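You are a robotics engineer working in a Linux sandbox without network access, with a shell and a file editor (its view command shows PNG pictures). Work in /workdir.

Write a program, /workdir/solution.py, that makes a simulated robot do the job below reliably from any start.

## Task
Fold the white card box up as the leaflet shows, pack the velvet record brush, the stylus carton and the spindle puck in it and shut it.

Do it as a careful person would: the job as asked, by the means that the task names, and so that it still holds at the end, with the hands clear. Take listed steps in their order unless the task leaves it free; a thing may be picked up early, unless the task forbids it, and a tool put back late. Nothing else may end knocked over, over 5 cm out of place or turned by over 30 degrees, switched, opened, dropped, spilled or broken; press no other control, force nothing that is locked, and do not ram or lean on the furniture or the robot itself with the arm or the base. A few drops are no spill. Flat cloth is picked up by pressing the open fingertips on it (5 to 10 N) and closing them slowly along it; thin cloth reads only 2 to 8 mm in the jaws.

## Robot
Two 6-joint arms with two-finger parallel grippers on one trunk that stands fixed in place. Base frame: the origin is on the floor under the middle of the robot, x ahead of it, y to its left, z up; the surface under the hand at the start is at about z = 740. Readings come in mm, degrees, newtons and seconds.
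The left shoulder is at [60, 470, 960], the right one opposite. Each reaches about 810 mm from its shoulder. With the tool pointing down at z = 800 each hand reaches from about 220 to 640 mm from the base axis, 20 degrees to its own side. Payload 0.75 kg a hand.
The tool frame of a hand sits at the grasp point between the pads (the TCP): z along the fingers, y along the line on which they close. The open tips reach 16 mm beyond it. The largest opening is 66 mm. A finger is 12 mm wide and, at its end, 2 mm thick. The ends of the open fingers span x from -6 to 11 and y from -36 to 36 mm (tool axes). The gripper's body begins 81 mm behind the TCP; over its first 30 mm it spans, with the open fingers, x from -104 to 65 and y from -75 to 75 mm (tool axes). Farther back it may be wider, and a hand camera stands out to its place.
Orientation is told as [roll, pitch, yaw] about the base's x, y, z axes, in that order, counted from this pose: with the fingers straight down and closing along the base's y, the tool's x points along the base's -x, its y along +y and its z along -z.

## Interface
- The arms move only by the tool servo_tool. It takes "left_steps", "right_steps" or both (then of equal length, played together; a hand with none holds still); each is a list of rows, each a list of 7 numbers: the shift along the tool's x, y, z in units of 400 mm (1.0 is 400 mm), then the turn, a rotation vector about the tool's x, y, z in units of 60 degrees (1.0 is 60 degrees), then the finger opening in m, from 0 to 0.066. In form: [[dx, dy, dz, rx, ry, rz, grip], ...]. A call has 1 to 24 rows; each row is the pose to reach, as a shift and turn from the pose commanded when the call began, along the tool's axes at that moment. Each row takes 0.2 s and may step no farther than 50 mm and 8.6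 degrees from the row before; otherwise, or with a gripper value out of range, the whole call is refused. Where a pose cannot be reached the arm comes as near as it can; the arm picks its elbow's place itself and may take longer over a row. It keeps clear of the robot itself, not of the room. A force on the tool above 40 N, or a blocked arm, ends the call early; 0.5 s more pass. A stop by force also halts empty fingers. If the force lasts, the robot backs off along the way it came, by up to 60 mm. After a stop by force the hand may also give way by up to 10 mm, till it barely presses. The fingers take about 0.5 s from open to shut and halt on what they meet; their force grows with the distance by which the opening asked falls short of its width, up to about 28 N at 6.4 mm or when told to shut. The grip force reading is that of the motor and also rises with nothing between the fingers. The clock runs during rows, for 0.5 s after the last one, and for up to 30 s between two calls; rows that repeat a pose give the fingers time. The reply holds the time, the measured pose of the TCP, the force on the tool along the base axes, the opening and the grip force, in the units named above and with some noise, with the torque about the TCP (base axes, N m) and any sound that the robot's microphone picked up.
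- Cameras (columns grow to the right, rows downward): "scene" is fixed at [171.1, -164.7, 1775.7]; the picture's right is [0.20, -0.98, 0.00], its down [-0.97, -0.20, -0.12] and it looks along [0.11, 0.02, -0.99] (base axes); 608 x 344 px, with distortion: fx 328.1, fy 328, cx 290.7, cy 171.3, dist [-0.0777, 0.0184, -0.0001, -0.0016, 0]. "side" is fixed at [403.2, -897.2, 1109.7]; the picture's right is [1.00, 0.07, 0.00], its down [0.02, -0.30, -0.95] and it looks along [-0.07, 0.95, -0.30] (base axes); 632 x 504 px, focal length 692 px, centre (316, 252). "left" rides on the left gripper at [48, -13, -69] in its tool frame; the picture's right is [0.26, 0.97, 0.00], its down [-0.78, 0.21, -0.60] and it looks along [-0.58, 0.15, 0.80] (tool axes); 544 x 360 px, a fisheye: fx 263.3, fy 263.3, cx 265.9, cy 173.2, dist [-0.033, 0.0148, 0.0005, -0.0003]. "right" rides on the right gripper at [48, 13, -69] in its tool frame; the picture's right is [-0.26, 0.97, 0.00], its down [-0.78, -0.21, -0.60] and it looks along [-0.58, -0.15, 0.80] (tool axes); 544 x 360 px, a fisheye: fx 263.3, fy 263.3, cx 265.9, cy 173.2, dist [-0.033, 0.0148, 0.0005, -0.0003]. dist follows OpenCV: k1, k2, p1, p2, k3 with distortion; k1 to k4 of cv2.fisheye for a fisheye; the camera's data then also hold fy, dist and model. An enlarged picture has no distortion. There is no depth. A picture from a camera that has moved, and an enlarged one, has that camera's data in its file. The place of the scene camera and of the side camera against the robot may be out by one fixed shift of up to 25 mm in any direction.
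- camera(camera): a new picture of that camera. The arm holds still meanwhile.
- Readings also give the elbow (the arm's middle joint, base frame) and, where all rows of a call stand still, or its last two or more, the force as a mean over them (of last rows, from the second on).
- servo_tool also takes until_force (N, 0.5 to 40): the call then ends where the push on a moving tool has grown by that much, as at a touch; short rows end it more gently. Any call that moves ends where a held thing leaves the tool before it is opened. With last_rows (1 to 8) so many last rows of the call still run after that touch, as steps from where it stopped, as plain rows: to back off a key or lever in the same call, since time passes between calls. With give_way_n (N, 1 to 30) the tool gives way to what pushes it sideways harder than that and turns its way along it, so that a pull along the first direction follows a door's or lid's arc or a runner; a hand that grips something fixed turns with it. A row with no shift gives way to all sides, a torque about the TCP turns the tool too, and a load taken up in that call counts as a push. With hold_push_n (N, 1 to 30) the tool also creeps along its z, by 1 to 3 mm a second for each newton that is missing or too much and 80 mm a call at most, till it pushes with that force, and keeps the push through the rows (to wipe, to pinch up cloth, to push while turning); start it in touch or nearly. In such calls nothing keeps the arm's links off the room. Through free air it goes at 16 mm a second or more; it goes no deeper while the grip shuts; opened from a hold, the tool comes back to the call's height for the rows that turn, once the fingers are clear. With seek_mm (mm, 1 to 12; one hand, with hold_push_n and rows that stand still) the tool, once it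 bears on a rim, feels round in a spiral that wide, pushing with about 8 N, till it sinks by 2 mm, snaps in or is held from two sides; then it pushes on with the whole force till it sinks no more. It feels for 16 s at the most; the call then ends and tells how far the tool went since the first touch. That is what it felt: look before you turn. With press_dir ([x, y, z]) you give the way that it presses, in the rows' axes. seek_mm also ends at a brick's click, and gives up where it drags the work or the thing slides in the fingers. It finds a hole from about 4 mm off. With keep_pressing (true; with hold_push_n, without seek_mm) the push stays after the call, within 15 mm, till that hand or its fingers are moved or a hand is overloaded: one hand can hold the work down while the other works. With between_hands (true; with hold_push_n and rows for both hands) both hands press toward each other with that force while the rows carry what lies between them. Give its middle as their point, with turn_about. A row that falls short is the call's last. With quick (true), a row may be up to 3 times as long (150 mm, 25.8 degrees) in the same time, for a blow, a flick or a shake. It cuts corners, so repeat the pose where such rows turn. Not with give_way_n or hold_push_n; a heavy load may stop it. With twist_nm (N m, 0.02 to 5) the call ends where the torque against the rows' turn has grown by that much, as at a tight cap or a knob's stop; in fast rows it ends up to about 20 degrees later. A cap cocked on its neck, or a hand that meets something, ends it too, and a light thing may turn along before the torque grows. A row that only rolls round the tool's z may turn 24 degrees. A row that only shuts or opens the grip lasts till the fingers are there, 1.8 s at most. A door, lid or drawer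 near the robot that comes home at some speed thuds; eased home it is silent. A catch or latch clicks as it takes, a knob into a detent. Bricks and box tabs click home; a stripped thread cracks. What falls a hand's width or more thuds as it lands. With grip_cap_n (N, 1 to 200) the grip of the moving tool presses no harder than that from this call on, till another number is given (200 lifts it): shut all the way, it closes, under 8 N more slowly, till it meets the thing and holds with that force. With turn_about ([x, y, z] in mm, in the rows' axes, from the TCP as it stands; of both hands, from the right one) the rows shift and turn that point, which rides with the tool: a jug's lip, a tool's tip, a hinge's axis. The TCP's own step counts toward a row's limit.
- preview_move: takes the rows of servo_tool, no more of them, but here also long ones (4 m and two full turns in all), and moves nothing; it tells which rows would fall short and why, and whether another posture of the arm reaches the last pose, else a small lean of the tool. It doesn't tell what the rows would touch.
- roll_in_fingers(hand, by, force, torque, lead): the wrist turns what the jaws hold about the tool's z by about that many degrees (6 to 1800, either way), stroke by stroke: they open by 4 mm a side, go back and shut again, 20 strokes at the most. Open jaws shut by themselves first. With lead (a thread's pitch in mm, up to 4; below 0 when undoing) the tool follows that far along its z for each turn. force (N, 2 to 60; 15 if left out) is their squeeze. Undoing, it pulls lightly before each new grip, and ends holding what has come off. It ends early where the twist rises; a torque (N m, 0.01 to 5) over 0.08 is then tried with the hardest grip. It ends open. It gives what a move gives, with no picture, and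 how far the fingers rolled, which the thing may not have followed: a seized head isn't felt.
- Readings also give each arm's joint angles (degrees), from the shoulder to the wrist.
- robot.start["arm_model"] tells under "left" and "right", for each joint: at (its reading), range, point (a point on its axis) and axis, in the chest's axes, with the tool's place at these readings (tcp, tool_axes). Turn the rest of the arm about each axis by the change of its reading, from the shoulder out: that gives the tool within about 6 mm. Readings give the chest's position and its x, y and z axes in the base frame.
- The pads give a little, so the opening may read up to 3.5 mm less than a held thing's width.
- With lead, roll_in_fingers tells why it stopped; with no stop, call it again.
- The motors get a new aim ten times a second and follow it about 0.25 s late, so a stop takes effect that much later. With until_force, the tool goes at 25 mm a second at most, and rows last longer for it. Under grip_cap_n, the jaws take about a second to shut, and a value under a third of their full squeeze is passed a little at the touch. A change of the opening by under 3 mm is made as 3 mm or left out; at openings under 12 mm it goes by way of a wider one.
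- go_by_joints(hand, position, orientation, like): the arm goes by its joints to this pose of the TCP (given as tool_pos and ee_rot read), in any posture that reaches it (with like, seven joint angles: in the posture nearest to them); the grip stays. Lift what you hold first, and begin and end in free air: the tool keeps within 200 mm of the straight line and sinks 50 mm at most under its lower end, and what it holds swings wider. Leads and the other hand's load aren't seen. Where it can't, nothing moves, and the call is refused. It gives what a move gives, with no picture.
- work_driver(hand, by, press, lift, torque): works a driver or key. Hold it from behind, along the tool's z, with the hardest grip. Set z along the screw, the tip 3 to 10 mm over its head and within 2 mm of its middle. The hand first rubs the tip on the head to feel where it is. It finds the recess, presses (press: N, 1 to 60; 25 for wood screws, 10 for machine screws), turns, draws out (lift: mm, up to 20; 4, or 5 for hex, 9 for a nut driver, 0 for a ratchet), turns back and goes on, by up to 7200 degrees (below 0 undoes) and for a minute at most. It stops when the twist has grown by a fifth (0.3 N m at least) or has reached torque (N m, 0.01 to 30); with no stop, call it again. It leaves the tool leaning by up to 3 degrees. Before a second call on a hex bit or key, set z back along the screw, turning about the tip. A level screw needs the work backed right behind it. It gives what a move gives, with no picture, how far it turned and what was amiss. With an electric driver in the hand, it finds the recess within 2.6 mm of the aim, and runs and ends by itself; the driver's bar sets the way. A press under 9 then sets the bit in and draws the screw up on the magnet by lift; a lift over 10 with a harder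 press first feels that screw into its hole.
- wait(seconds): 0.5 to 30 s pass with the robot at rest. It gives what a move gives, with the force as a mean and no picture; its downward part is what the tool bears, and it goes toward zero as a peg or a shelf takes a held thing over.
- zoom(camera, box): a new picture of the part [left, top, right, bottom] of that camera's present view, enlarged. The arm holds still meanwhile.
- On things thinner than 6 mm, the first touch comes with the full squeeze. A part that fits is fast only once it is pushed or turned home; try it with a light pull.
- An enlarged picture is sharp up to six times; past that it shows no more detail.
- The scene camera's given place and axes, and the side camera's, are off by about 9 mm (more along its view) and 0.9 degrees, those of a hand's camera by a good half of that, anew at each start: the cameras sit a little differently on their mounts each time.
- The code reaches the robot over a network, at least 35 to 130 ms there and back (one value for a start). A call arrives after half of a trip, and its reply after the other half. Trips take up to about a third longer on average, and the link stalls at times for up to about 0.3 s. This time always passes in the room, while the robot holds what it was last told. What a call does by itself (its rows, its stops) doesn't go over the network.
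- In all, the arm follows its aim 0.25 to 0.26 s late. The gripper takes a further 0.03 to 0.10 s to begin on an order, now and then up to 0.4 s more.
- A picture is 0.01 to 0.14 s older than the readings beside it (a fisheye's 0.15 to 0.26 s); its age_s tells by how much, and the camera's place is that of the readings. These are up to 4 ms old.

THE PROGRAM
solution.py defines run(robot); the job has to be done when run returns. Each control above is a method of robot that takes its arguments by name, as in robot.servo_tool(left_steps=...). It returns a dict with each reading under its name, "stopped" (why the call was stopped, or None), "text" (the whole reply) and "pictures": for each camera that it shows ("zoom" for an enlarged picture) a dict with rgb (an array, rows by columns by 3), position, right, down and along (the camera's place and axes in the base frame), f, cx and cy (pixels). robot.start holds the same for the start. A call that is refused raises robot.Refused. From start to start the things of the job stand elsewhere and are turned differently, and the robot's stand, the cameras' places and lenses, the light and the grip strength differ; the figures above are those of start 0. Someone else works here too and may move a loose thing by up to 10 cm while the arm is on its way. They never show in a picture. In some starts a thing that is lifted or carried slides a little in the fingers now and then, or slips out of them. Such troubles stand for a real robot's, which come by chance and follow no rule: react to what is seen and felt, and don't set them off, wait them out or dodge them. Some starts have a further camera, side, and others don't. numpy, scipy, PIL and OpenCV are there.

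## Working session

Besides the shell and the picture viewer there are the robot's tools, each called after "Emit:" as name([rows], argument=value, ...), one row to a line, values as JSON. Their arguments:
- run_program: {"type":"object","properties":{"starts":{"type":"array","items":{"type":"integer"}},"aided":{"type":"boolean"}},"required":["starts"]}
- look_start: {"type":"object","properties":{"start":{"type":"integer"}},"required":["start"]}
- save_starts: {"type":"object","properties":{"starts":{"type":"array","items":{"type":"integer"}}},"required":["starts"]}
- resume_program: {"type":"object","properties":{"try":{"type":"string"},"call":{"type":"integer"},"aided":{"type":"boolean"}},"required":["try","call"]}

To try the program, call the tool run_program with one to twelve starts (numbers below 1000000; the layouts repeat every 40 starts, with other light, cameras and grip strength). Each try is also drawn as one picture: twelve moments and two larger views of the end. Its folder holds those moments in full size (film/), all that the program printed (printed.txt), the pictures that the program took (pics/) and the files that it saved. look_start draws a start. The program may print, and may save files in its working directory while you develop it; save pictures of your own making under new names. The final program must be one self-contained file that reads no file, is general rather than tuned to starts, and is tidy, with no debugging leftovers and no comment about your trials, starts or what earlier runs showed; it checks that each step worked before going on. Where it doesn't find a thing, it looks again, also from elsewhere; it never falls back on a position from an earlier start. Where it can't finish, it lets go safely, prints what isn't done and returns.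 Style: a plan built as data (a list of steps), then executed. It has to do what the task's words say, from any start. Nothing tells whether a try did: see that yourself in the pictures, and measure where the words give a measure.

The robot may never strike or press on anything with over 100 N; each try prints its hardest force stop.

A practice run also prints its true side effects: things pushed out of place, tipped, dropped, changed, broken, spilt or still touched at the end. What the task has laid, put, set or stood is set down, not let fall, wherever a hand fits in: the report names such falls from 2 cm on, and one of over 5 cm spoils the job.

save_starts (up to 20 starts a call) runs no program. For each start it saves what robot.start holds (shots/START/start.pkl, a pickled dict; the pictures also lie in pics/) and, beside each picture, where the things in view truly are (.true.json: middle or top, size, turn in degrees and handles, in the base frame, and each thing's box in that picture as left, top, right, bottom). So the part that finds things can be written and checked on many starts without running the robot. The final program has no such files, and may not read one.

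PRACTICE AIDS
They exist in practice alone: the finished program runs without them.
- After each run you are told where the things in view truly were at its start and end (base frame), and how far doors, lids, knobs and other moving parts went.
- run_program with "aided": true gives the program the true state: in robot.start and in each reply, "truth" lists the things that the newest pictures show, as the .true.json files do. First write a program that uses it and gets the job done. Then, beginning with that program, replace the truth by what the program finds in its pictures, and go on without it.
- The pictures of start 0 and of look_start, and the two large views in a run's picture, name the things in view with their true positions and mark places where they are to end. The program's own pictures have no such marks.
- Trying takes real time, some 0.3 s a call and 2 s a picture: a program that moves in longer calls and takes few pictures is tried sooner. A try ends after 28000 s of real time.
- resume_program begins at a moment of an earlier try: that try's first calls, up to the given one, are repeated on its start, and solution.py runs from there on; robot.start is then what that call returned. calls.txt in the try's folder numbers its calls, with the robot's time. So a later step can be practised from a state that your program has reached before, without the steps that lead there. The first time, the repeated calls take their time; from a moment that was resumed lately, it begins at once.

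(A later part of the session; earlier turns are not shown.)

```bash
cd /workdir && cat src/j_lid.py; tail -60 runs/122_start655/log.txt | cut -c1-240
```

```text
# ---------------------------------------------------------------- the back wall and the lid

LID_RANGES = [{"back wall": (0, 93), "lid": (0, 99)}]
LID_AT_REST = {"back wall": 43, "lid": 36}
LID_OPEN, LID_DOWN = [{"back wall": (24, 60), "lid": (6, 57)}], [{"back wall": (78, 93), "lid": (66, 99)}]


def hook(box):
    """The right hand hooked over the front wall's top, where it keeps the box from sliding or tipping."""
    return Aim(box.frame(0, -76, WALL_TOP), box.frame.axes @ Rx(48) @ DOWN, 14, 1)


def unhook(job):
    """The fingers open first, for the wall's top may have wedged between them."""
    axes = job.box.frame.axes
    job.arms.move("right", replace(job.arms["right"].aim, span=28, push=np.zeros(3)), rest=2)
    job.let_go("right", shifts=(axes @ [0, -10, 8], axes @ [0, -55, 20]))


def lid_point(box, wall, lid, radius, x=0.0):
    """Where a finger's end lies on the lid's outside, at some radius from its crease."""
    return box.folded({"back wall": wall, "lid": lid}).panel("lid")(radius, -x, -CARD / 2) + 1.2 * box.frame.axes[:, 1]


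def behind_lid(box, wall, lid, radius, lean=48, span=0.0):
    """The left hand behind the lid: under its far end as long as that lies flatter than the finger's back."""
    face, length = 115 - lean, PANELS["lid"].length
    point = lid_point(box, wall, lid, radius)
    if wall + lid < face:
        point = lid_point(box, wall, lid, length) - (length - radius) * box.frame.axes @ [0, cosd(face), sind(face)]
    return Aim(np.maximum(point, [-np.inf, -np.inf, TABLE + 4]), box.frame.axes @ Rx(-lean) @ DOWN, span, -1)


class BackWall(Step):
    """Bend the back wall and the lid up from behind. Let go, they sink half way back and leave the box open."""

    title = "fold the back wall and the lid up"
    station = LID_STATION
    ranges = LID_RANGES
    RISE = [(1, 3), (2, 10), (4, 20), (8, 28), (13, 34), (20, 42), (26, 52)]        # wall, lid
    PUSH = [(wall, max(68 - wall, 0), -6) for wall in (8, 18, 30, 42, 55, 68, 82, 98)]

    @staticmethod
    def under_rim(box, wall, lid, curl=0.0, push=0.0):
        """The back of the shut fingers under the rim of the flap, which they bend a little further."""
        box = box.folded({"back wall": wall, "lid": lid, "flap": box.angle["flap"] + curl})
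        face, axes = max(67, wall + lid + box.angle["flap"]), box.frame.axes
        point = box.panel("flap")(PANELS["flap"].length, 0, -CARD / 2) - 24 * axes @ [0, cosd(face), sind(face)]
        point += max(TABLE + 3.5 - point[2], 0) * axes @ [0, 0.42, 1]
        return Aim(point, axes @ Rx(-48) @ DOWN, 0, -1, push=-push * axes[:, 1])

    def poses(self, box):
        aims = [self.under_rim(box, 0, 0).moved(25 * Y), behind_lid(box, *self.PUSH[-1])]
        later = [pose for step in PLAN[PLAN.index(self) + 1:] for pose in step.poses(box)]
        return [("left", aim) for aim in aims] + [("right", hook(box))] + later

    def done(self, job):
        return job.box.angle["back wall"] > 28

    def do(self, job):
        arms = job.arms
        job.watch("left")
        hold_down(job, "right", hook, 12, flat=False)
        job.look("left")
        box = job.box
        back, start = box.frame.axes[:, 1], (box.angle["back wall"], box.angle["lid"])
        job.travel("left", self.under_rim(box, *start).moved(25 * back))
        arms.settle("left")
        rise = [stage for stage in self.RISE if sum(stage) > min(sum(start), 75)]
        push = [behind_lid(box, *stage) for stage in self.PUSH]
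        arms.move("left", self.under_rim(box, *start, 0, 1.5), *(self.under_rim(box, *stage, 6, 1.5) for stage in rise), step=8)
        arms.move("left", behind_lid(box, 26, 52, 135), behind_lid(box, 24, 54, 70), push[0].moved(9 * back), step=12)
        arms.move("left", *push, step=6, rest=10)
        arms.move("left", *push[:2:-1], push[3].moved(110 * back + 10 * Z), step=12)
        unhook(job)
        job.watch(*HANDS)
        job.look(*HANDS, ranges=LID_OPEN + [{"flap": (4, 50)}])


@dataclass
class LidFold(Step):
    """Fold a panel of the raised lid in with the left hand, while the right one holds the box down."""
    name: str
    rest: float                     # the least angle at which it is to rest
    bend: float
    station = LID_STATION
    ranges = LID_OPEN

    @property
    def title(self):
        return f"fold the {self.name} in"

    def done(self, job):
        return job.box.angle[self.name] >= job.enough(self.name, self.rest)

    def look_down(self, job, likely):
        """Measure the fold from above the lid, which may have sunk back a little."""
        frame, angle = job.box.frame, job.box.angle
        job.travel("left", Aim(frame(0, 170, 285), frame.axes @ Rx(-30) @ Rz(90) @ DOWN, WIDE))
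        job.tracker.loosen("flap", 3)
        job.tracker.expect(self.name, min(likely, job.enough(self.name, self.rest) - 1), 5)
        sunk = {name: (angle[name] - 9, angle[name] + 3) for name in LID_AT_REST}
        job.look("left", ranges=[sunk, {self.name: (0, 104)}], held=True)

    @staticmethod
    def reach_in(job, aim):
        job.travel("left", job.arms["left"].drawn_back(aim, 40))
        job.arms.move("left", aim, step=10)
        job.arms.settle("left")


class Wing(LidFold):
    """The hand reaches down along the wing's crease: it first turns the wing by its faces, then squeezes it against the lid."""

    TURN = 128

    @property
    def ranges(self):
        return LID_OPEN + [{self.name: (0, 104)}]

    @staticmethod
    def holder(box):
        return fingertip(box.frame(0, 5, CARD), box.frame.axes @ Rz(-100) @ Ry(22) @ DOWN)

    def aim(self, frame, lean, flip, span, finger=0, **rest):
        """The hand leaning outward, with its camera toward the lid's middle (flip 1) or away from it (-1)."""
        side = np.sign(PANELS[self.name].crease[0])
        axes = frame.axes @ Rz(-side * lean) @ Rx(-90 * side) @ Rz(90 - 90 * flip) @ DOWN
        return Aim(frame(0, 21 * side, 0), axes, span, -finger * flip * side, finger * flip, **rest)

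    def by_faces(self, box, angle, gape=0.0, span=CARD, **rest):
        """The wing between the fingers, and the lid drawn back to a gape at which the hand clears the other arm."""
        box = box.folded({self.name: angle, **{name: box.angle[name] - max(gape - box.gape, 0) / 2 for name in LID_AT_REST}})
        return self.aim(box.panel(self.name).child(30 * X, np.eye(3)), 18, 1, span, **rest)

    def astride(self, box, angle, play=0.0, radius=33.0):
        """One finger on the wing's outside, the other behind the lid with some play."""
        across, inside = radius * cosd(angle) + 1.5 * sind(angle), radius * sind(angle) - 1.5 * cosd(angle)
        return self.aim(box.crease(self.name).child((across, 0, inside), Ry(6)), 12, -1, min(inside + CARD / 2 + play, WIDE), 1)

    def poses(self, box):
        box = box.folded(LID_AT_REST)
        aims = [self.by_faces(box, 0), self.by_faces(box, 40, 104), self.astride(box, 35, 25, 42)]
        return [("left", aim) for aim in aims] + [("right", self.holder(box))]

    def do(self, job):
        bend = self.bend
        job.watch("left")
        hold_down(job, "right", self.holder, 20)
        for _ in range(5):
            start = job.box.angle[self.name]
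            squeezed = start > 50
            if squeezed:
                self.squeeze(job, bend)
            else:
                self.turn_in(job)
            job.bends[self.name] += squeezed
            self.look_down(job, self.rest if squeezed else 69)
            if self.done(job):
                break
            bend = min(bend + squeezed * (self.rest + 3 - job.box.angle[self.name]) / SET_SHARE, 173)
        job.let_go("right")

    def turn_in(self, job):
        arms, box, start = job.arms, job.box, job.box.angle[self.name]
        self.reach_in(job, self.by_faces(box, start, span=36))
        arms.move("left", self.by_faces(box, start, grip=0), rest=4, grip_cap_n=200)
        stages = [*np.linspace((start, box.gape), (70, 111), 8), *np.linspace((70, 111), (self.TURN, 114), 7)[1:]]
        arms.move("left", *(self.by_faces(box, *stage, grip=0) for stage in stages), rest=6)
        arms.move("left", *(self.by_faces(box, *stage, grip=0) for stage in stages[:6:-1]))
        arms.move("left", self.by_faces(box, 70, 106, 34), rest=3)
        arms.move("left", arms["left"].drawn_back(arms["left"].aim, 45), step=12)

    def squeeze(self, job, bend):
        arms, box, start = job.arms, job.box, job.box.angle[self.name]
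        self.reach_in(job, self.astride(box, start - 33, 25, 42))
        arms.move("left", *(self.astride(box, angle, 14) for angle in np.linspace(start, 115, 5)), step=6)
        arms.move("left", *(self.astride(box, angle, play) for angle, play in ((120, 9), (123, 4), (125, 0))), step=4)
        arms.move("left", *(self.astride(box, angle) for angle in np.linspace(125, bend, 7)[1:]), step=4, rest=3, grip_cap_n=14)
        arms.wait(4)
        arms.move("left", *(self.astride(box, angle, 2) for angle in (150, 135, 120)), self.astride(box, 100, 12),
                  self.astride(box, 57, 25, 42), step=8, grip_cap_n=200)


class Flap(LidFold):
    """The hand turns the flap by its faces, and leans the lid back meanwhile to spare the wrist."""

    @staticmethod
    def by_faces(box, angles, span=CARD, **rest):
        flap = box.folded(dict(zip(("back wall", "lid", "flap"), angles))).panel("flap")
        return Aim(flap(20, 0, 0), flap.axes @ Ry(90) @ Rz(-90) @ DOWN, span, **rest)

    def poses(self, box):
        aims = [self.by_faces(box, angles) for angles in ((43, 36, 17), (28, 10, self.bend))]
        return [("left", aim) for aim in aims] + [("right", hook(box))]

    def do(self, job):
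        bend = self.bend
        job.watch("left")
        hold_down(job, "right", hook, 12, flat=False)
        self.look_down(job, job.box.angle["flap"])
        for _ in range(4):
            if self.done(job):
                break
            self.turn_in(job, bend)
            job.bends["flap"] += 1
            self.look_down(job, self.rest)
            bend += min((self.rest + 3 - job.box.angle["flap"]) / SET_SHARE, 8)
        unhook(job)

    def turn_in(self, job, bend):
        arms, box = job.arms, job.box
        start = np.array([box.angle[name] for name in ("back wall", "lid", "flap")])
        taken, bent, eased = start - start[2] * np.array([0.08, 0.14, 0]), (28, 10, bend), (38, 24, 55)

        def loosely(angles):
            return replace(self.by_faces(box, angles, 56), axes=box.frame.axes @ Rx(10) @ DOWN)

        self.reach_in(job, loosely(start))
        arms.move("left", self.by_faces(box, taken, 20), self.by_faces(box, taken, grip=0), rest=4, grip_cap_n=200)
        arms.move("left", *(self.by_faces(box, angles, grip=0) for angles in np.linspace(taken, bent, 12)), step=12, rest=6)
        arms.move("left", *(self.by_faces(box, angles, grip=0) for angles in np.linspace(bent, eased, 8)), step=15)
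        arms.move("left", loosely((start[0], start[1] - 3, eased[2])), step=6, rest=3)
        arms.move("left", arms["left"].drawn_back(arms["left"].aim, 45), step=12)


@dataclass
class Pack(Step):
    index: int
    station = LID_STATION

    @property
    def title(self):
        return f"pack the {make_items()[self.index].name}"

    def poses(self, box):
        return Shut().poses(box)

    def done(self, job):
        item = job.items[self.index]
        return item.place is not None and self.clearance(job, item.place) > 1

    def clearance(self, job, place):
        """How far the item, at a place, keeps out of the way of the wings and the flap, and off what has been packed."""
        item = job.items[self.index]
        inside = ([80, 70] - abs(job.box.frame.local(item.outline(place))[:, :2])).min()
        return min([inside] + [item.gap(packed, place) for packed in job.items[:self.index]])

    def do(self, job):
        item = job.items[self.index]
        job.watch(*HANDS)
        job.look(*HANDS)
        box = job.box
        shifts = sorted(product(range(-18, 19, 6), (0, -4, 4, 12, 24, 48, 72)), key=np.linalg.norm)
        targets = [(*box.frame(*np.add(item.berth[:2], shift), 0)[:2], box.place[2] + item.berth[2]) for shift in shifts]
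        try:
            move_item(job, item, [target for target in targets if self.clearance(job, target) > 6], CARD)
        except NoGrip:
            if item.level:
                drag(job, item, targets[0])
            else:
                park(job, item, [box.place])


class Shut(Step):
    """The left hand brings the lid over, the right one bends the flap in behind the front wall."""

    title = "shut the lid"
    station = LID_STATION
    ranges = LID_RANGES
    # gape, flap, push on the flap, push on the lid
    TUCK = [(25, 70, 2, 1), (25, 85, 3, 1), (25, 100, 3.5, 1.5), (23.5, 112, 4, 3), (18, 110, 4, 4), (13.5, 106, 4, 4.4)]
    PRISE = [(0, 48), (14, 52), (28, 62), (48, 68)]     # span and lean of the fingers

    @staticmethod
    def on_flap(box, gape, flap, push=0.0):
        point = box.folded({"back wall": 90, "lid": 90 - gape, "flap": flap}).panel("flap")(30, 0, -CARD / 2)
        axes = box.frame.axes
        return Aim(point - 1.2 * axes[:, 1], axes @ Rx(35) @ DOWN, finger=1,
                   push=push * axes @ [0, sind(flap - gape), -cosd(flap - gape)])

    @staticmethod
    def flush(box):
        """One finger on the front wall's top, the other on the lid."""
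        return Aim(box.frame(0, -78, WALL_TOP), box.frame.axes @ DOWN, 20, -1)

    def poses(self, box):
        left = [behind_lid(box, wall, lid, 48, 42, 60) for wall, lid in ((41, 28), (90, 63))]
        right = [hook(box), self.on_flap(box, 25, 55), self.flush(box), Aim(box.frame(0, 0, 70), DOWN, 30)]
        return [("left", aim) for aim in left] + [("right", aim) for aim in right]

    def done(self, job):
        return job.box.gape < 5 and job.box.angle["back wall"] > 82

    def do(self, job):
        job.watch(*HANDS)
        job.look(*HANDS)
        if job.box.gape > 14:
            self.bring_over(job)
            self.tuck(job)
            job.watch(*HANDS)
            job.look(*HANDS, ranges=LID_DOWN)
        if 2.5 < job.box.gape <= 14:
            proud = self.press_home(job)
            job.watch("right")
            job.look(*HANDS, ranges=LID_DOWN)
            if proud > 8 and not self.done(job):
                self.prise_open(job)
                self.repack(job)

    def press_home(self, job):
        """Press the lid down as far as it goes easily. Returns by how much it then stands proud of the front wall."""
        arms, aim = job.arms, self.flush(job.box)
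        proud = max(job.box.crease("flap").origin[2] - aim.point[2], 1)
        job.travel("right", aim.moved((proud + 8) * Z))
        arms.settle("right")
        for height in np.arange(0, proud, 5)[::-1]:
            arms.move("right", aim.moved(height * Z, push=-(5 if height else 10) * Z), step=2, rest=2)
            proud = arms["right"].now(aim).point[2] - aim.point[2]
            if proud > height + 3:
                break
        job.let_go("right")
        return proud

    def prise_open(self, job):
        """One finger holds the front wall down while the other, opening, carries the flap up and out."""
        axes = job.box.frame.axes
        first, *rest = (Aim(job.box.frame(0, -75, WALL_TOP), axes @ Rx(lean) @ DOWN, span, -1) for span, lean in self.PRISE)
        job.travel("right", first.moved(axes @ [0, -25, 6]))
        job.arms.move("right", first.moved(3 * Z), *(aim.moved(0, push=-4 * Z) for aim in (first, *rest)), step=4, swing=1.5)
        job.let_go("right", shifts=(axes @ [0, 0, 12], axes @ [0, -70, 20]))
        job.watch("right")
        job.look(*HANDS, ranges=LID_RANGES)
        if job.box.gape < 60:
            raise Trouble("the lid neither shuts nor opens again")

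    @staticmethod
    def repack(job):
        """See where the things in the box lie now, and put back what has got into the lid's way."""
        for item in job.items:
            sight(job, item, fingertip(item.top, job.box.frame.axes @ Rx(15) @ Rz(90) @ DOWN))
        for step in map(Pack, range(len(job.items))):
            carry_out(job, step)

    @staticmethod
    def bring_over(job):
        arms = job.arms
        hold_down(job, "right", hook, 12, flat=False)
        job.look("left")
        box = job.box

        def behind(wall, lid, radius=48):
            return replace(behind_lid(box, wall, lid, radius, 42, 60), point=lid_point(box, wall, lid, radius))

        touch = behind(box.angle["back wall"], box.angle["lid"], 30)
        job.travel("left", touch.moved(box.frame.axes @ [0, 110, 10]))
        arms.move("left", touch, step=12)
        stages = [(wall, max(lid, box.angle["lid"] + 5), radius)
                  for wall, lid, radius in ((60, 28, 31), (75, 32, 33), (89, 40, 36), (90, 48, 43), (90, 55, 48))]
        arms.move("left", *(behind(*stage) for stage in stages), step=6)
        unhook(job)
        arms.move("left", behind(90, 63), step=4)
        job.tracker.expect("back wall", 89, 3)
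        job.tracker.expect("lid", 63, 5)
        job.watch("right")
        job.look("right", ranges=[{"lid": (45, 80)}])

    def tuck(self, job):
        arms, box = job.arms, job.box
        tip = arms["left"].now(arms["left"].aim).point
        radius, x = box.panel("lid").local(tip)[0] + 1, box.frame.local(tip)[0]
        y, z = box.frame.local(lid_point(box, 90, 67, radius))[1:]
        span = np.hypot(83.3 - y, z - 42)

        def on_lid(gape, ahead=0.0, down=2.0, play=0.0):
            """One finger on the lid, the other behind the back wall."""
            point = lid_point(box, 90, 90 - gape, radius, x)
            lean = np.degrees(np.arccos(min((83.3 + play - box.frame.local(point)[1]) / span, 1)))
            return Aim(point, box.frame.axes @ Rx(-lean) @ DOWN, span, -1, push=box.frame.axes @ [0, -ahead, -down])

        arms.move("left", on_lid(25), step=3, swing=2)
        job.look("right", ranges=[{"lid": (55, 82)}])
        box = job.box
        back = box.frame.axes[:, 1]
        touch = self.on_flap(box, box.gape, box.angle["flap"])
        job.travel("right", touch.moved(-25 * back + 5 * Z))
        arms.settle("right")
        arms.move("right", touch, step=5)
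        for gape, flap, push, down in self.TUCK:
            arms.move_both({"left": [on_lid(gape, push, down)], "right": [self.on_flap(box, gape, flap, push)]}, 4, rest=2)
        off = self.on_flap(box, *self.TUCK[-1][:2]).moved(-14 * back + 2 * Z)
        arms.move_both({"left": [on_lid(12, 1, 5)], "right": [off]}, 4, rest=2)
        arms.move("right", off.moved(-30 * back + 30 * Z))
        for gape, down in ((8, 6), (6, 6)):
            arms.move("left", on_lid(gape, 1, down, 1.5), step=4, swing=2)
        arms.move("left", arms["left"].aim.moved(6 * Z + 2 * back, push=np.zeros(3)), step=2)
        arms.move("left", arms["left"].aim.moved(60 * Z + 30 * back), step=10)
> slide [412.1  -7.5   6.4] -> [408.  -6.  12.]
  900 travel:1290<hover:1299 l [ -0.6  44.3 111.4] e [-0.6 -0.7  1.4] F [ 1 -2  3] o65.9/0.1 
  901 travel:1290<slide:1751 r [-128.  -411.9  250.5] e [ 1.1 -1.3  0.5] F [10  0  2] o65.9/0.1 
* 902 look:1233<slide:1752 l ok 87/106 at [413.1  -6.    6.6] d[ 7.1 10.   1.6] WT=87(+5~0.2) IW=93(-5~0.2) BW=36(+2~1.4) LID=37(-5~1.8) RW=43(-43~3.1) FL=6(+14~5.9)
  903 travel:1290<press:1313 l [-2.2 43.5  9.1] e [-1.2 -0.1  0.1] F [ 1 -1  3] o0.0/25.8 
  904 press:1315<slide:1756 l [-2.2 43.1  3.2] e [-1.2 -0.4  0.2] F [-5  8 15] o0.0/25.9 
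  905 slide:1764<slide:2752 l [-5.5 43.8  3.5] e [1.7 0.1 0.3] F [ 13 -10  11] o0.0/25.6 box=(403,-15,741,5,0) BW=38.3
  906 let_go:1326<slide:1769 l [ 0.6 44.  27.3] e [ 2.8  0.8 -0.9] F [ 0  0 -5] o0.0/25.2 
  907 travel:1290<hover:1299 l [  0.4  44.3 131.2] e [2.6 1.1 1.2] F [-1 -1 -5] o65.9/0.0 
* 908 look:1233<slide:1772 l ok 89/112 at [409.2  -6.    6.6] d[7.2 9.  1.6] WT=87(+5~0.2) IW=93(-5~0.2) LID=38(-6~1.8) RW=43(-43~3.4) FL=6(+14~6.1)
> slide [409.2  -6.    6.6] -> [408.  -6.  12.]
  909 travel:1290<hover:1299 l [  0.7  46.1 110.5] e [0.7 1.1 0.5] F [-2  0  2] o65.9/0.0 
* 910 look:1233<slide:1752 l ok 87/109 at [408.3  -5.3   6.4] d[6.3 9.7 1.4] WT=87(+5~0.2) IW=93(-5~0.2) LID=37(-5~1.9) RW=43(-43~3.7) FL=6(+14~6.3)
  911 travel:1290<press:1313 l [ 3.  44.3 10.4] e [2.3 0.1 1.4] F [ 1 -2  3] o0.0/25.5 
  912 settle:498<press:1314 l [-0.6 46.2  5.7] e [-1.3  2.  -3.3] F [ 5 -7 -5] o0.0/26.3 
  913 settle:498<press:1314 l [ 0.2 43.5 10.5] e [-0.5 -0.7  1.5] F [-1  2 -4] o0.0/24.9 
  914 press:1315<slide:1756 l [ 0.6 42.9  3.1] e [-0.1 -1.3  0.1] F [ 7 -8 17] o0.0/25.5 
  915 slide:1764<slide:2752 l [-2.3 41.3  3.3] e [-2.4 -0.9  0.2] F [-3 14 11] o0.0/25.8 box=(399,-17,741,5,0)
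  916 slide:1767<slide:2752 l [-2.6 41.1  3.2] e [-5.2 -2.1  0.1] F [ 3  4 14] o0.0/25.9 
  917 let_go:1326<slide:1769 l [ 3.6 44.4 29.4] e [0.6 0.6 1.3] F [ 6 -9 -5] o0.0/25.6 
  918 travel:1290<hover:1299 l [  4.8  45.7 130.3] e [1.7 1.9 0.3] F [ 0  0 -5] o65.7/0.2 
* 919 look:1233<slide:1772 l ok 82/106 at [406.3  -8.4   6.6] d[7.3 9.6 1.6] WT=87(+5~0.2) IW=93(-5~0.2) LID=37(-5~1.9) RW=43(-43~4.0) FL=6(+14~6.4)
> slide [406.3  -8.4   6.6] -> [408.  -6.  12.]
  920 travel:1290<hover:1299 l [  0.5  45.7 110.5] e [0.5 0.7 0.5] F [ 2 -2  4] o65.7/0.1 
* 921 look:1233<slide:1752 l ok 85/108 at [405.6  -8.4   6.5] d[6.6 9.6 1.5] WT=87(+5~0.2) IW=93(-5~0.2) LID=36(-4~1.9) RW=43(-43~4.2) FL=6(+14~6.6)
  922 travel:1290<press:1313 l [-0.5 44.8  7.3] e [-1.1 -0.1 -1.7] F [ 2 -2  3] o0.0/25.8 
  923 press:1315<slide:1756 l [-0.6 44.4  3.3] e [-1.2 -0.5  0.3] F [-4  6 16] o0.0/25.6 
  924 slide:1764<slide:2752 l [ 3.2 47.1  3.2] e [ 1.1  0.6 -0.1] F [-4 -5 13] o0.0/25.7 box=(402,-15,741,5,0)
  925 let_go:1326<slide:1769 l [ 0.2 44.9 27.6] e [ 0.8  0.5 -0.7] F [ 0  0 -6] o0.0/25.4 
  926 travel:1290<hover:1299 l [ -1.2  44.9 130.4] e [-0.6  0.5  0.4] F [ 2 -3 -4] o65.9/0.0 
* 927 look:1233<slide:1772 l ok 87/112 at [409.5  -5.6   6.6] d[7.5 9.4 1.6] WT=87(+5~0.2) IW=93(-5~0.2) LID=37(-5~1.9) RW=43(-43~4.5) FL=6(+14~6.8)
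> slide [409.5  -5.6   6.6] -> [408.  -6.  12.]
  928 travel:1290<hover:1299 l [  0.4  45.7 111. ] e [0.4 0.7 1. ] F [ 0 -2  3] o65.9/0.0 
* 929 look:1233<slide:1752 l ok 87/107 at [409.   -5.8   6.5] d[7.  9.2 1.5] WT=87(+5~0.2) IW=93(-5~0.2) LID=36(-4~1.9) RW=43(-43~4.7) FL=6(+14~7.0)
  930 travel:1290<press:1313 l [ 1.3 45.3 10.3] e [0.8 0.2 1.3] F [ 1 -2  4] o0.0/25.6 
  931 press:1315<slide:1756 l [ 1.  45.6  3.1] e [0.6 0.5 0.1] F [-2  3 15] o0.0/25.8 
  932 slide:1764<slide:2752 l [-0.7 45.4  3.2] e [-0.7 -0.1  0.1] F [ 5  2 12] o0.0/25.7 LID=31.8
  933 let_go:1326<slide:1769 l [ 1.7 45.  28.8] e [ 0.7 -0.6  0.7] F [ 4 -5 -5] o0.0/25.7 
  934 travel:1290<hover:1299 l [  1.5  47.5 130.1] e [0.5 1.9 0.1] F [-1  0 -6] o65.9/0.0 
* 935 look:1233<slide:1772 l ok 88/109 at [408.   -6.2   6.6] d[7.  8.8 1.6] WT=87(+5~0.2) IW=93(-5~0.2) LID=37(-5~1.9) RW=43(-43~5.0) FL=6(+14~7.1)
> slide [408.   -6.2   6.6] -> [408.  -6.  12.]
  936 travel:1290<hover:1299 l [  1.4  46.5 111. ] e [1.4 1.5 1. ] F [ 1 -1  3] o65.9/0.1 
* 937 look:1233<slide:1752 l ok 85/108 at [407.8  -6.1   6.6] d[6.8 8.9 1.6] WT=87(+5~0.2) IW=93(-5~0.2) LID=37(-5~1.9) RW=43(-43~5.2) FL=6(+14~7.3)
  938 travel:1290<press:1313 l [ 1.6 45.8  9.6] e [1.4 1.  0.6] F [ 1 -2  4] o0.0/25.3 
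  939 press:1315<slide:1756 l [ 1.3 46.1  3.1] e [1.1 1.3 0.1] F [-5  8 14] o0.0/25.3 
  940 slide:1764<slide:2752 l [ 2.2 46.2  3.1] e [ 0.7 -0.   0. ] F [-3 -6 16] o0.0/24.9 
  941 let_go:1326<slide:1769 l [ 0.7 43.9 28.2] e [-0.6 -2.3  0.1] F [ 2 -3 -6] o0.0/25.0 
  942 travel:1290<hover:1299 l [  0.5  45.6 131.6] e [-0.8 -0.6  1.6] F [-1  2 -6] o65.7/0.2 
* 943 look:1233<slide:1772 l ok 89/111 at [408.8  -5.8   6.6] d[7.8 9.2 1.6] WT=87(+5~0.2) IW=93(-5~0.2) LID=37(-5~1.9) RW=43(-43~5.4) FL=6(+14~7.4)
> slide [408.8  -5.8   6.6] -> [408.  -6.  12.]
  944 travel:1290<hover:1299 l [ -1.4  45.5 108.4] e [-1.4  0.5 -1.6] F [-6 10  0] o65.7/0.0 
* 945 look:1233<slide:1752 l ok 88/107 at [407.1  -5.5   6.2] d[6.1 9.5 1.2] WT=87(+5~0.2) IW=93(-5~0.2) LID=36(-4~1.9) RW=43(-43~5.6) FL=6(+14~7.6)
  946 travel:1290<press:1313 l [-0.3 43.5  9.1] e [-1.5 -1.   0.1] F [ 0 -1  3] o0.0/26.4 
  947 press:1315<slide:1756 l [-0.4 43.6  2.9] e [-1.7 -0.9 -0.1] F [ 0 -3 16] o0.0/25.3 
  948 slide:1764<slide:2752 l [ 0.8 42.8  3.4] e [ 0.7 -0.2  0.5] F [-6  6 11] o0.0/25.8 
  949 let_go:1326<slide:1769 l [ 1.5 44.3 27.2] e [ 1.9  0.6 -0.7] F [ 0  1 -6] o0.0/26.1 
  950 travel:1290<hover:1299 l [ -0.8  43.7 129.7] e [-0.4  0.1 -0.3] F [ 1 -1 -5] o65.9/0.1 
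* 951 look:1233<slide:1772 l ok 87/110 at [410.1  -6.4   6.6] d[7.1 9.6 1.6] WT=87(+5~0.2) IW=93(-5~0.2) LID=36(-4~1.9) RW=43(-43~5.8) FL=6(+14~7.7)
While trying to fold the right wing in: the box does not get to where the hands reach it
#### FAILED 14
```

```bash
cd /workdir && cat src/h_station.py src/k_plan.py; cat dev/t52.py; cat mk.sh
```

```text
# ---------------------------------------------------------------- sliding the box to where the hands reach it

SIDE_STATION, MAIN_STATION, LID_STATION = (408, 70, 3), (400, 2, 2), (364, 20, 2)
STATIONS = np.array(list(product(range(340, 441, 4), range(-34, 111, 4), range(-9, 22, 3))), float)
FLAT_AREA = [(140, -139), (88, -197), (45, -275)]       # half widths and front ends, of the blank and the hand before it
WALLED_AREA = [(90, -100)]


def placed(places, points):
    """Where points given round a box at the origin lie for each of many places of the box."""
    c, s, (x, y, z) = cosd(places[:, 2:]), sind(places[:, 2:]), np.atleast_2d(points).T
    return np.dstack([places[:, :1] + c * x - s * y, places[:, 1:2] + s * x + c * y, z + 0 * c])


def work_gap(job, places, points):
    """How far points keep out of the area that the work needs, for the worst of some places of the box."""
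    local = np.array([on_table(*place).local(points) for place in places])
    area = WALLED_AREA if job.locked else FLAT_AREA
    return np.min([np.maximum(abs(local[..., 0]) - half, front - local[..., 1]) for half, front in area], axis=(0, 1))


def margins(job, steps, places):
    """How much room some steps have to spare with the box at each of the places."""
    box, room = job.box.moved((0, 0, 0)), job.room
    gaps = [room.leaflet_gap(placed(places, np.vstack([box.corners(), box.rims()[::3]]))).min(1) - 8,
            room.edge_gap(placed(places, box.frame(PANELS["floor"].corners))).min(1)]
    for hand, aim in (pose for step in steps for pose in step.poses(box)):
        gaps.append(job.leeway(hand, placed(places, aim.hull), placed(places, aim.wrist)[:, 0]))
    return np.min(gaps, axis=0)


def best_station(job, step):
    """The place for the box at which the step has most room, if it can be with the next ones too, and that room."""
    spare = margins(job, [step], STATIONS)
    good = np.flatnonzero(spare >= min(spare.max() - 2, 7))
    ahead = margins(job, [later for later in PLAN[PLAN.index(step):] if later.station == step.station], STATIONS[good])
    off = np.linalg.norm((STATIONS[good] - step.station) * [1, 1, 2], axis=1)
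    best = good[(np.minimum(spare[good], 12) + np.clip(ahead, -5, 10) - 0.1 * off).argmax()]
    return STATIONS[best], spare[best]


def in_the_way(job, item, places):
    packed = item.level and job.locked
    return not packed and work_gap(job, places, item.outline()).min() < 12


def park(job, item, places):
    """Set an item down within easy reach, clear of the box at all these places."""
    spots = np.array(list(product(range(270, 600, 15), range(-480, -120, 15), (0, 45, 90, 135))), float)
    moves = np.linalg.norm(spots[:, :2] - item.place[:2], axis=1)
    reach = np.linalg.norm(spots[:, :2] - SHOULDER["right"][:2], axis=1)
    foot, berth = (placed(spots, item.outline((0, 0, 0), room)) for room in ((0, 0), (8, 24)))
    gaps = [work_gap(job, places, foot).min(1) - 25, job.room.edge_gap(foot).min(1) - 12,
            job.room.leaflet_gap(berth).min(1) - 30]
    for another in job.items:
        if another is not item and another.place is not None:
            edges = another.outline(room=(4, 12))[::2, :2]
            gaps.append(np.linalg.norm(berth[:, ::2, None, :2] - edges, axis=3).min((1, 2)) - 8)
            gaps.append(np.linalg.norm(spots[:, :2] - another.place[:2], axis=1) - 70)
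    spare = np.min(gaps, axis=0)
    cost = moves + 1.5 * (np.maximum(350 - spots[:, 0], 0) + np.maximum(reach - 480, 0)) - 8 * np.minimum(spare, 15)
    ranked = (spots[i] for i in np.argsort(cost + 1000 * (spare < 0)) if spare[i] > -8 and moves[i] > 20)
    targets = list(islice((spot for spot in ranked if handy(job, item, spot, 10)), 40))
    if not targets:
        raise Trouble(f"there is no room to set the {item.name} aside")
    for _ in range(3):
        try:
            return move_item(job, item, targets)
        except NoGrip:
            drag(job, item, targets[0])


def slide_contacts(job, hand, target):
    """Aims at which the shut fingers can press on flat card and stay on it while the box goes to the target."""
    box, obstacles, found = job.box, job.obstacles(), []
    ends = [Box(place).frame for place in (box.place, target)]
    for name, y, wide in (("lid", 235, 55), ("lid", 175, 55), ("back wall", 108, 55), ("floor", 45, 45), ("floor", 0, 45),
                          ("floor", -45, 45), ("front wall", -108, 60), ("inner wall", -168, 60)):
        if box.panel(name).axes[2, 2] < cosd(5) or box.panel(name).origin[2] > TABLE + 5:
            continue
        for x in (0, -wide, wide):
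            points = [end(x, y, CARD) for end in ends]
            for lean in (0, 10, -10, 20, -20, 30):
                aims = [fingertip(point, leaning(hand, points[0], lean) @ DOWN) for point in points]
                if (all(job.possible(hand, aim, 3) and job.room.edge_gap(aim.point) > 12 for aim in aims)
                        and aims[0].gap(obstacles[obstacles[:, 2] > TABLE + 8]) > 6):
                    found.append((abs(lean) + abs(x) / 10, aims))
                    break
    return found


def slide(job, target):
    """Press on the card with both hands and slide it to the target; with one alone it cannot be turned."""
    arms, start = job.arms, job.box.place
    contacts = {hand: slide_contacts(job, hand, target) for hand in HANDS}
    choices = []
    for (cost, left), (more, right) in product(*contacts.values()):
        spread = left[0].point[1] - right[0].point[1]
        if spread > 100 and min(min(a.gap(b.hull), b.gap(a.hull)) for a, b in zip(left, right)) > 25:
            choices.append((cost + more - 0.15 * min(spread, 300), {"left": left[0], "right": right[0]}))
    if not choices:
        target = np.r_[start[:2] + unit(target[:2] - start[:2]) * min(np.linalg.norm(target[:2] - start[:2]), 80), start[2]]
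        choices = [(cost, {hand: aims[0]}) for hand in HANDS for cost, aims in slide_contacts(job, hand, target)]
    if not choices:
        raise Trouble("no hand can slide the box")
    aims = min(choices, key=lambda choice: choice[0])[1]
    for hand in HANDS:
        if hand in aims:
            job.hover(hand, aims[hand], 110)
        else:
            job.travel(hand, HOME[hand])
    job.look(*aims)
    if apart(start, job.box.place) > 15:
        raise Trouble("the box has been moved")
    for hand, aim in aims.items():
        job.press(hand, aim, 14)
    frames = [on_table(*place) for place in np.linspace(job.box.place, target, int(apart(start, target) / 7) + 2)]
    paths = {}
    for hand in aims:
        held = arms[hand].aim
        points = np.array([frame(frames[0].local(held.point)) for frame in frames])
        paths[hand] = [replace(held, point=point, push=held.push + 6 * unit(way))
                       for point, way in zip(points, np.gradient(points, axis=0))]
    arms.move_both(paths, 20, rest=2)
    short = {hand: (path[-1].point - arms[hand].now(path[-1]).point) * [1, 1, 0] for hand, path in paths.items()}
    if max(map(np.linalg.norm, short.values())) > 2.5:
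        arms.move_both({hand: [path[-1].moved(np.clip(short[hand], -15, 15))] for hand, path in paths.items()}, 4, rest=2)
    job.tracker.expect("place", target, (8, 8, 3))
    job.let_go(*aims)
    for hand in aims:
        job.hover(hand, arms[hand].aim, 130)
    job.look(*aims)


def bring(job, step):
    """Slide the box, if need be, to where the step can be done, and clear away what lies in the way."""
    for _ in range(6):
        here = job.box.place
        spare = margins(job, [step], here[None])[0] if apart(here, step.station) < 90 else -np.inf
        target, best = (here, spare) if spare >= 0 else best_station(job, step)
        stays = spare >= min(0, best - 4)
        places = [here] if stays else np.linspace(here, target, 6)
        blocking = [item for item in job.items if item.place is not None and in_the_way(job, item, places)]
        if blocking:
            job.travel("left", HOME["left"])
            park(job, blocking[0], [*places, MAIN_STATION])
        elif stays:
            return
        else:
            slide(job, target)
    raise Trouble("the box does not get to where the hands reach it")


class MakeRoom(Step):
    """Set aside what lies where the blank is to be folded, or where the hand could not take it upright later."""

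    title = "make room for folding"

    def places(self, job):
        stations = [best_station(job, next(step for step in PLAN if step.station == station))[0]
                    for station in (SIDE_STATION, MAIN_STATION)]
        return [*np.linspace(job.box.place, stations[0], 6), *stations]

    def awkward(self, job):
        places = self.places(job)
        return [item for item in job.items if in_the_way(job, item, places) or not handy(job, item, item.place, 3)]

    def done(self, job):
        return all(item.place is not None for item in job.items) and not self.awkward(job)

    def do(self, job):
        overview = take_stock(job)
        for item in job.items:
            spot(job, item, overview)
        for item in sorted(self.awkward(job), key=lambda item: item.place[1]):
            park(job, item, self.places(job))


# ---------------------------------------------------------------- the plan

PLAN = [
    Survey(),
    Calibrate("left"),
    Calibrate("right"),
    MakeRoom(),
    Pinch("right side", rest=89, bend=138, squeeze=155, along=45, station=SIDE_STATION),
    Pinch("left side", rest=89, bend=138, squeeze=156, flip=-1, along=-58, station=SIDE_STATION),
    Ear("right front ear", rest=82, bend=158),
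    Ear("left front ear", rest=82, bend=158),
    Ear("right back ear", rest=91, bend=167),
    Ear("left back ear", rest=91, bend=167),
    Curl("inner wall", rest=9, bend=60, flip=-1, along=-5),
    FrontWall(),
    Pinch("flap", rest=11, bend=45, station=LID_STATION),
    BackWall(),
    Wing("right wing", rest=90, bend=166),
    Wing("left wing", rest=90, bend=166),
    Flap("flap", rest=50, bend=105),
    Pack(0),
    Pack(1),
    Pack(2),
    Shut(),
]
TRIES = 8


def carry_out(job, step):
    """Try a step until it is seen to be done. After a try that fails, let go and find the box again."""
    for attempt in range(TRIES):
        try:
            if attempt:
                job.recover()
                if job.ready:
                    job.look_again(step.ranges)
            if not step.done(job):
                if step.station and job.box.gape > 60:
                    bring(job, step)
                step.do(job)
            if step.done(job):
                return True
        except (Trouble, ValueError, job.robot.Refused) as trouble:
            print(f"While trying to {step.title}: {trouble}")
    return False


def run(robot):
    job = Job(robot)
    job.recover()
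    for number, step in enumerate(PLAN):
        if not carry_out(job, step):
            print("Not done: " + "; ".join(later.title for later in PLAN[number:]) + ".")
            break
    else:
        print("The box is folded, packed and shut.")
    with suppress(Trouble, robot.Refused):
        job.recover()
        job.go_home()
exec(open('dev/cp.py').read())
for run in ('115_start552','115_start550','094_start135','115_start559','115_start566'):
    job=load(run,11); print(run,job.box.place)
    for i in (12,13): print(i,best_station(job,PLAN[i]))
    box=job.box.moved(best_station(job,PLAN[13])[0]).folded({'flap':17})
    if run in('115_start550',):
      for st in PLAN[12:18]:
        for h,a in st.poses(box)[:6]:
            q=inverse(h,a.tool.origin,a.axes); print(st.title[:18],h[0],None if q is None else q.round(),'lee %.0f reach %.0f'%(job.leeway(h,a.hull,a.wrist),reach_to_spare(h,a.wrist)),box.frame.local(a.point).round(),box.frame.local(a.tool(TIP)).round(),(box.frame.axes.T@a.axes[:,0]).round(1),(box.frame.axes.T@a.axes[:,2]).round(1))
#!/bin/bash
# usage: [CP=runs/NNN*/cp_x.pkl] [LAST=5] mk.sh go  -> dev build
cd /workdir; cat src/*.py dev/dbg.py $(for n in "$@"; do echo dev/$n.py; done) > solution.py
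echo "LAST=${LAST:-99}; STALE=${STALE:-0}" >> solution.py
if [ -n "$CP" ]; then f=$(ls $CP | tail -1); echo "STATE='$(base64 -w0 $f)'" >> solution.py; python3 -c "import pickle;print('$f call',pickle.load(open('$f','rb'))['n'])"; else echo "STATE=None" >> solution.py; fi
python3 -m py_compile solution.py
```

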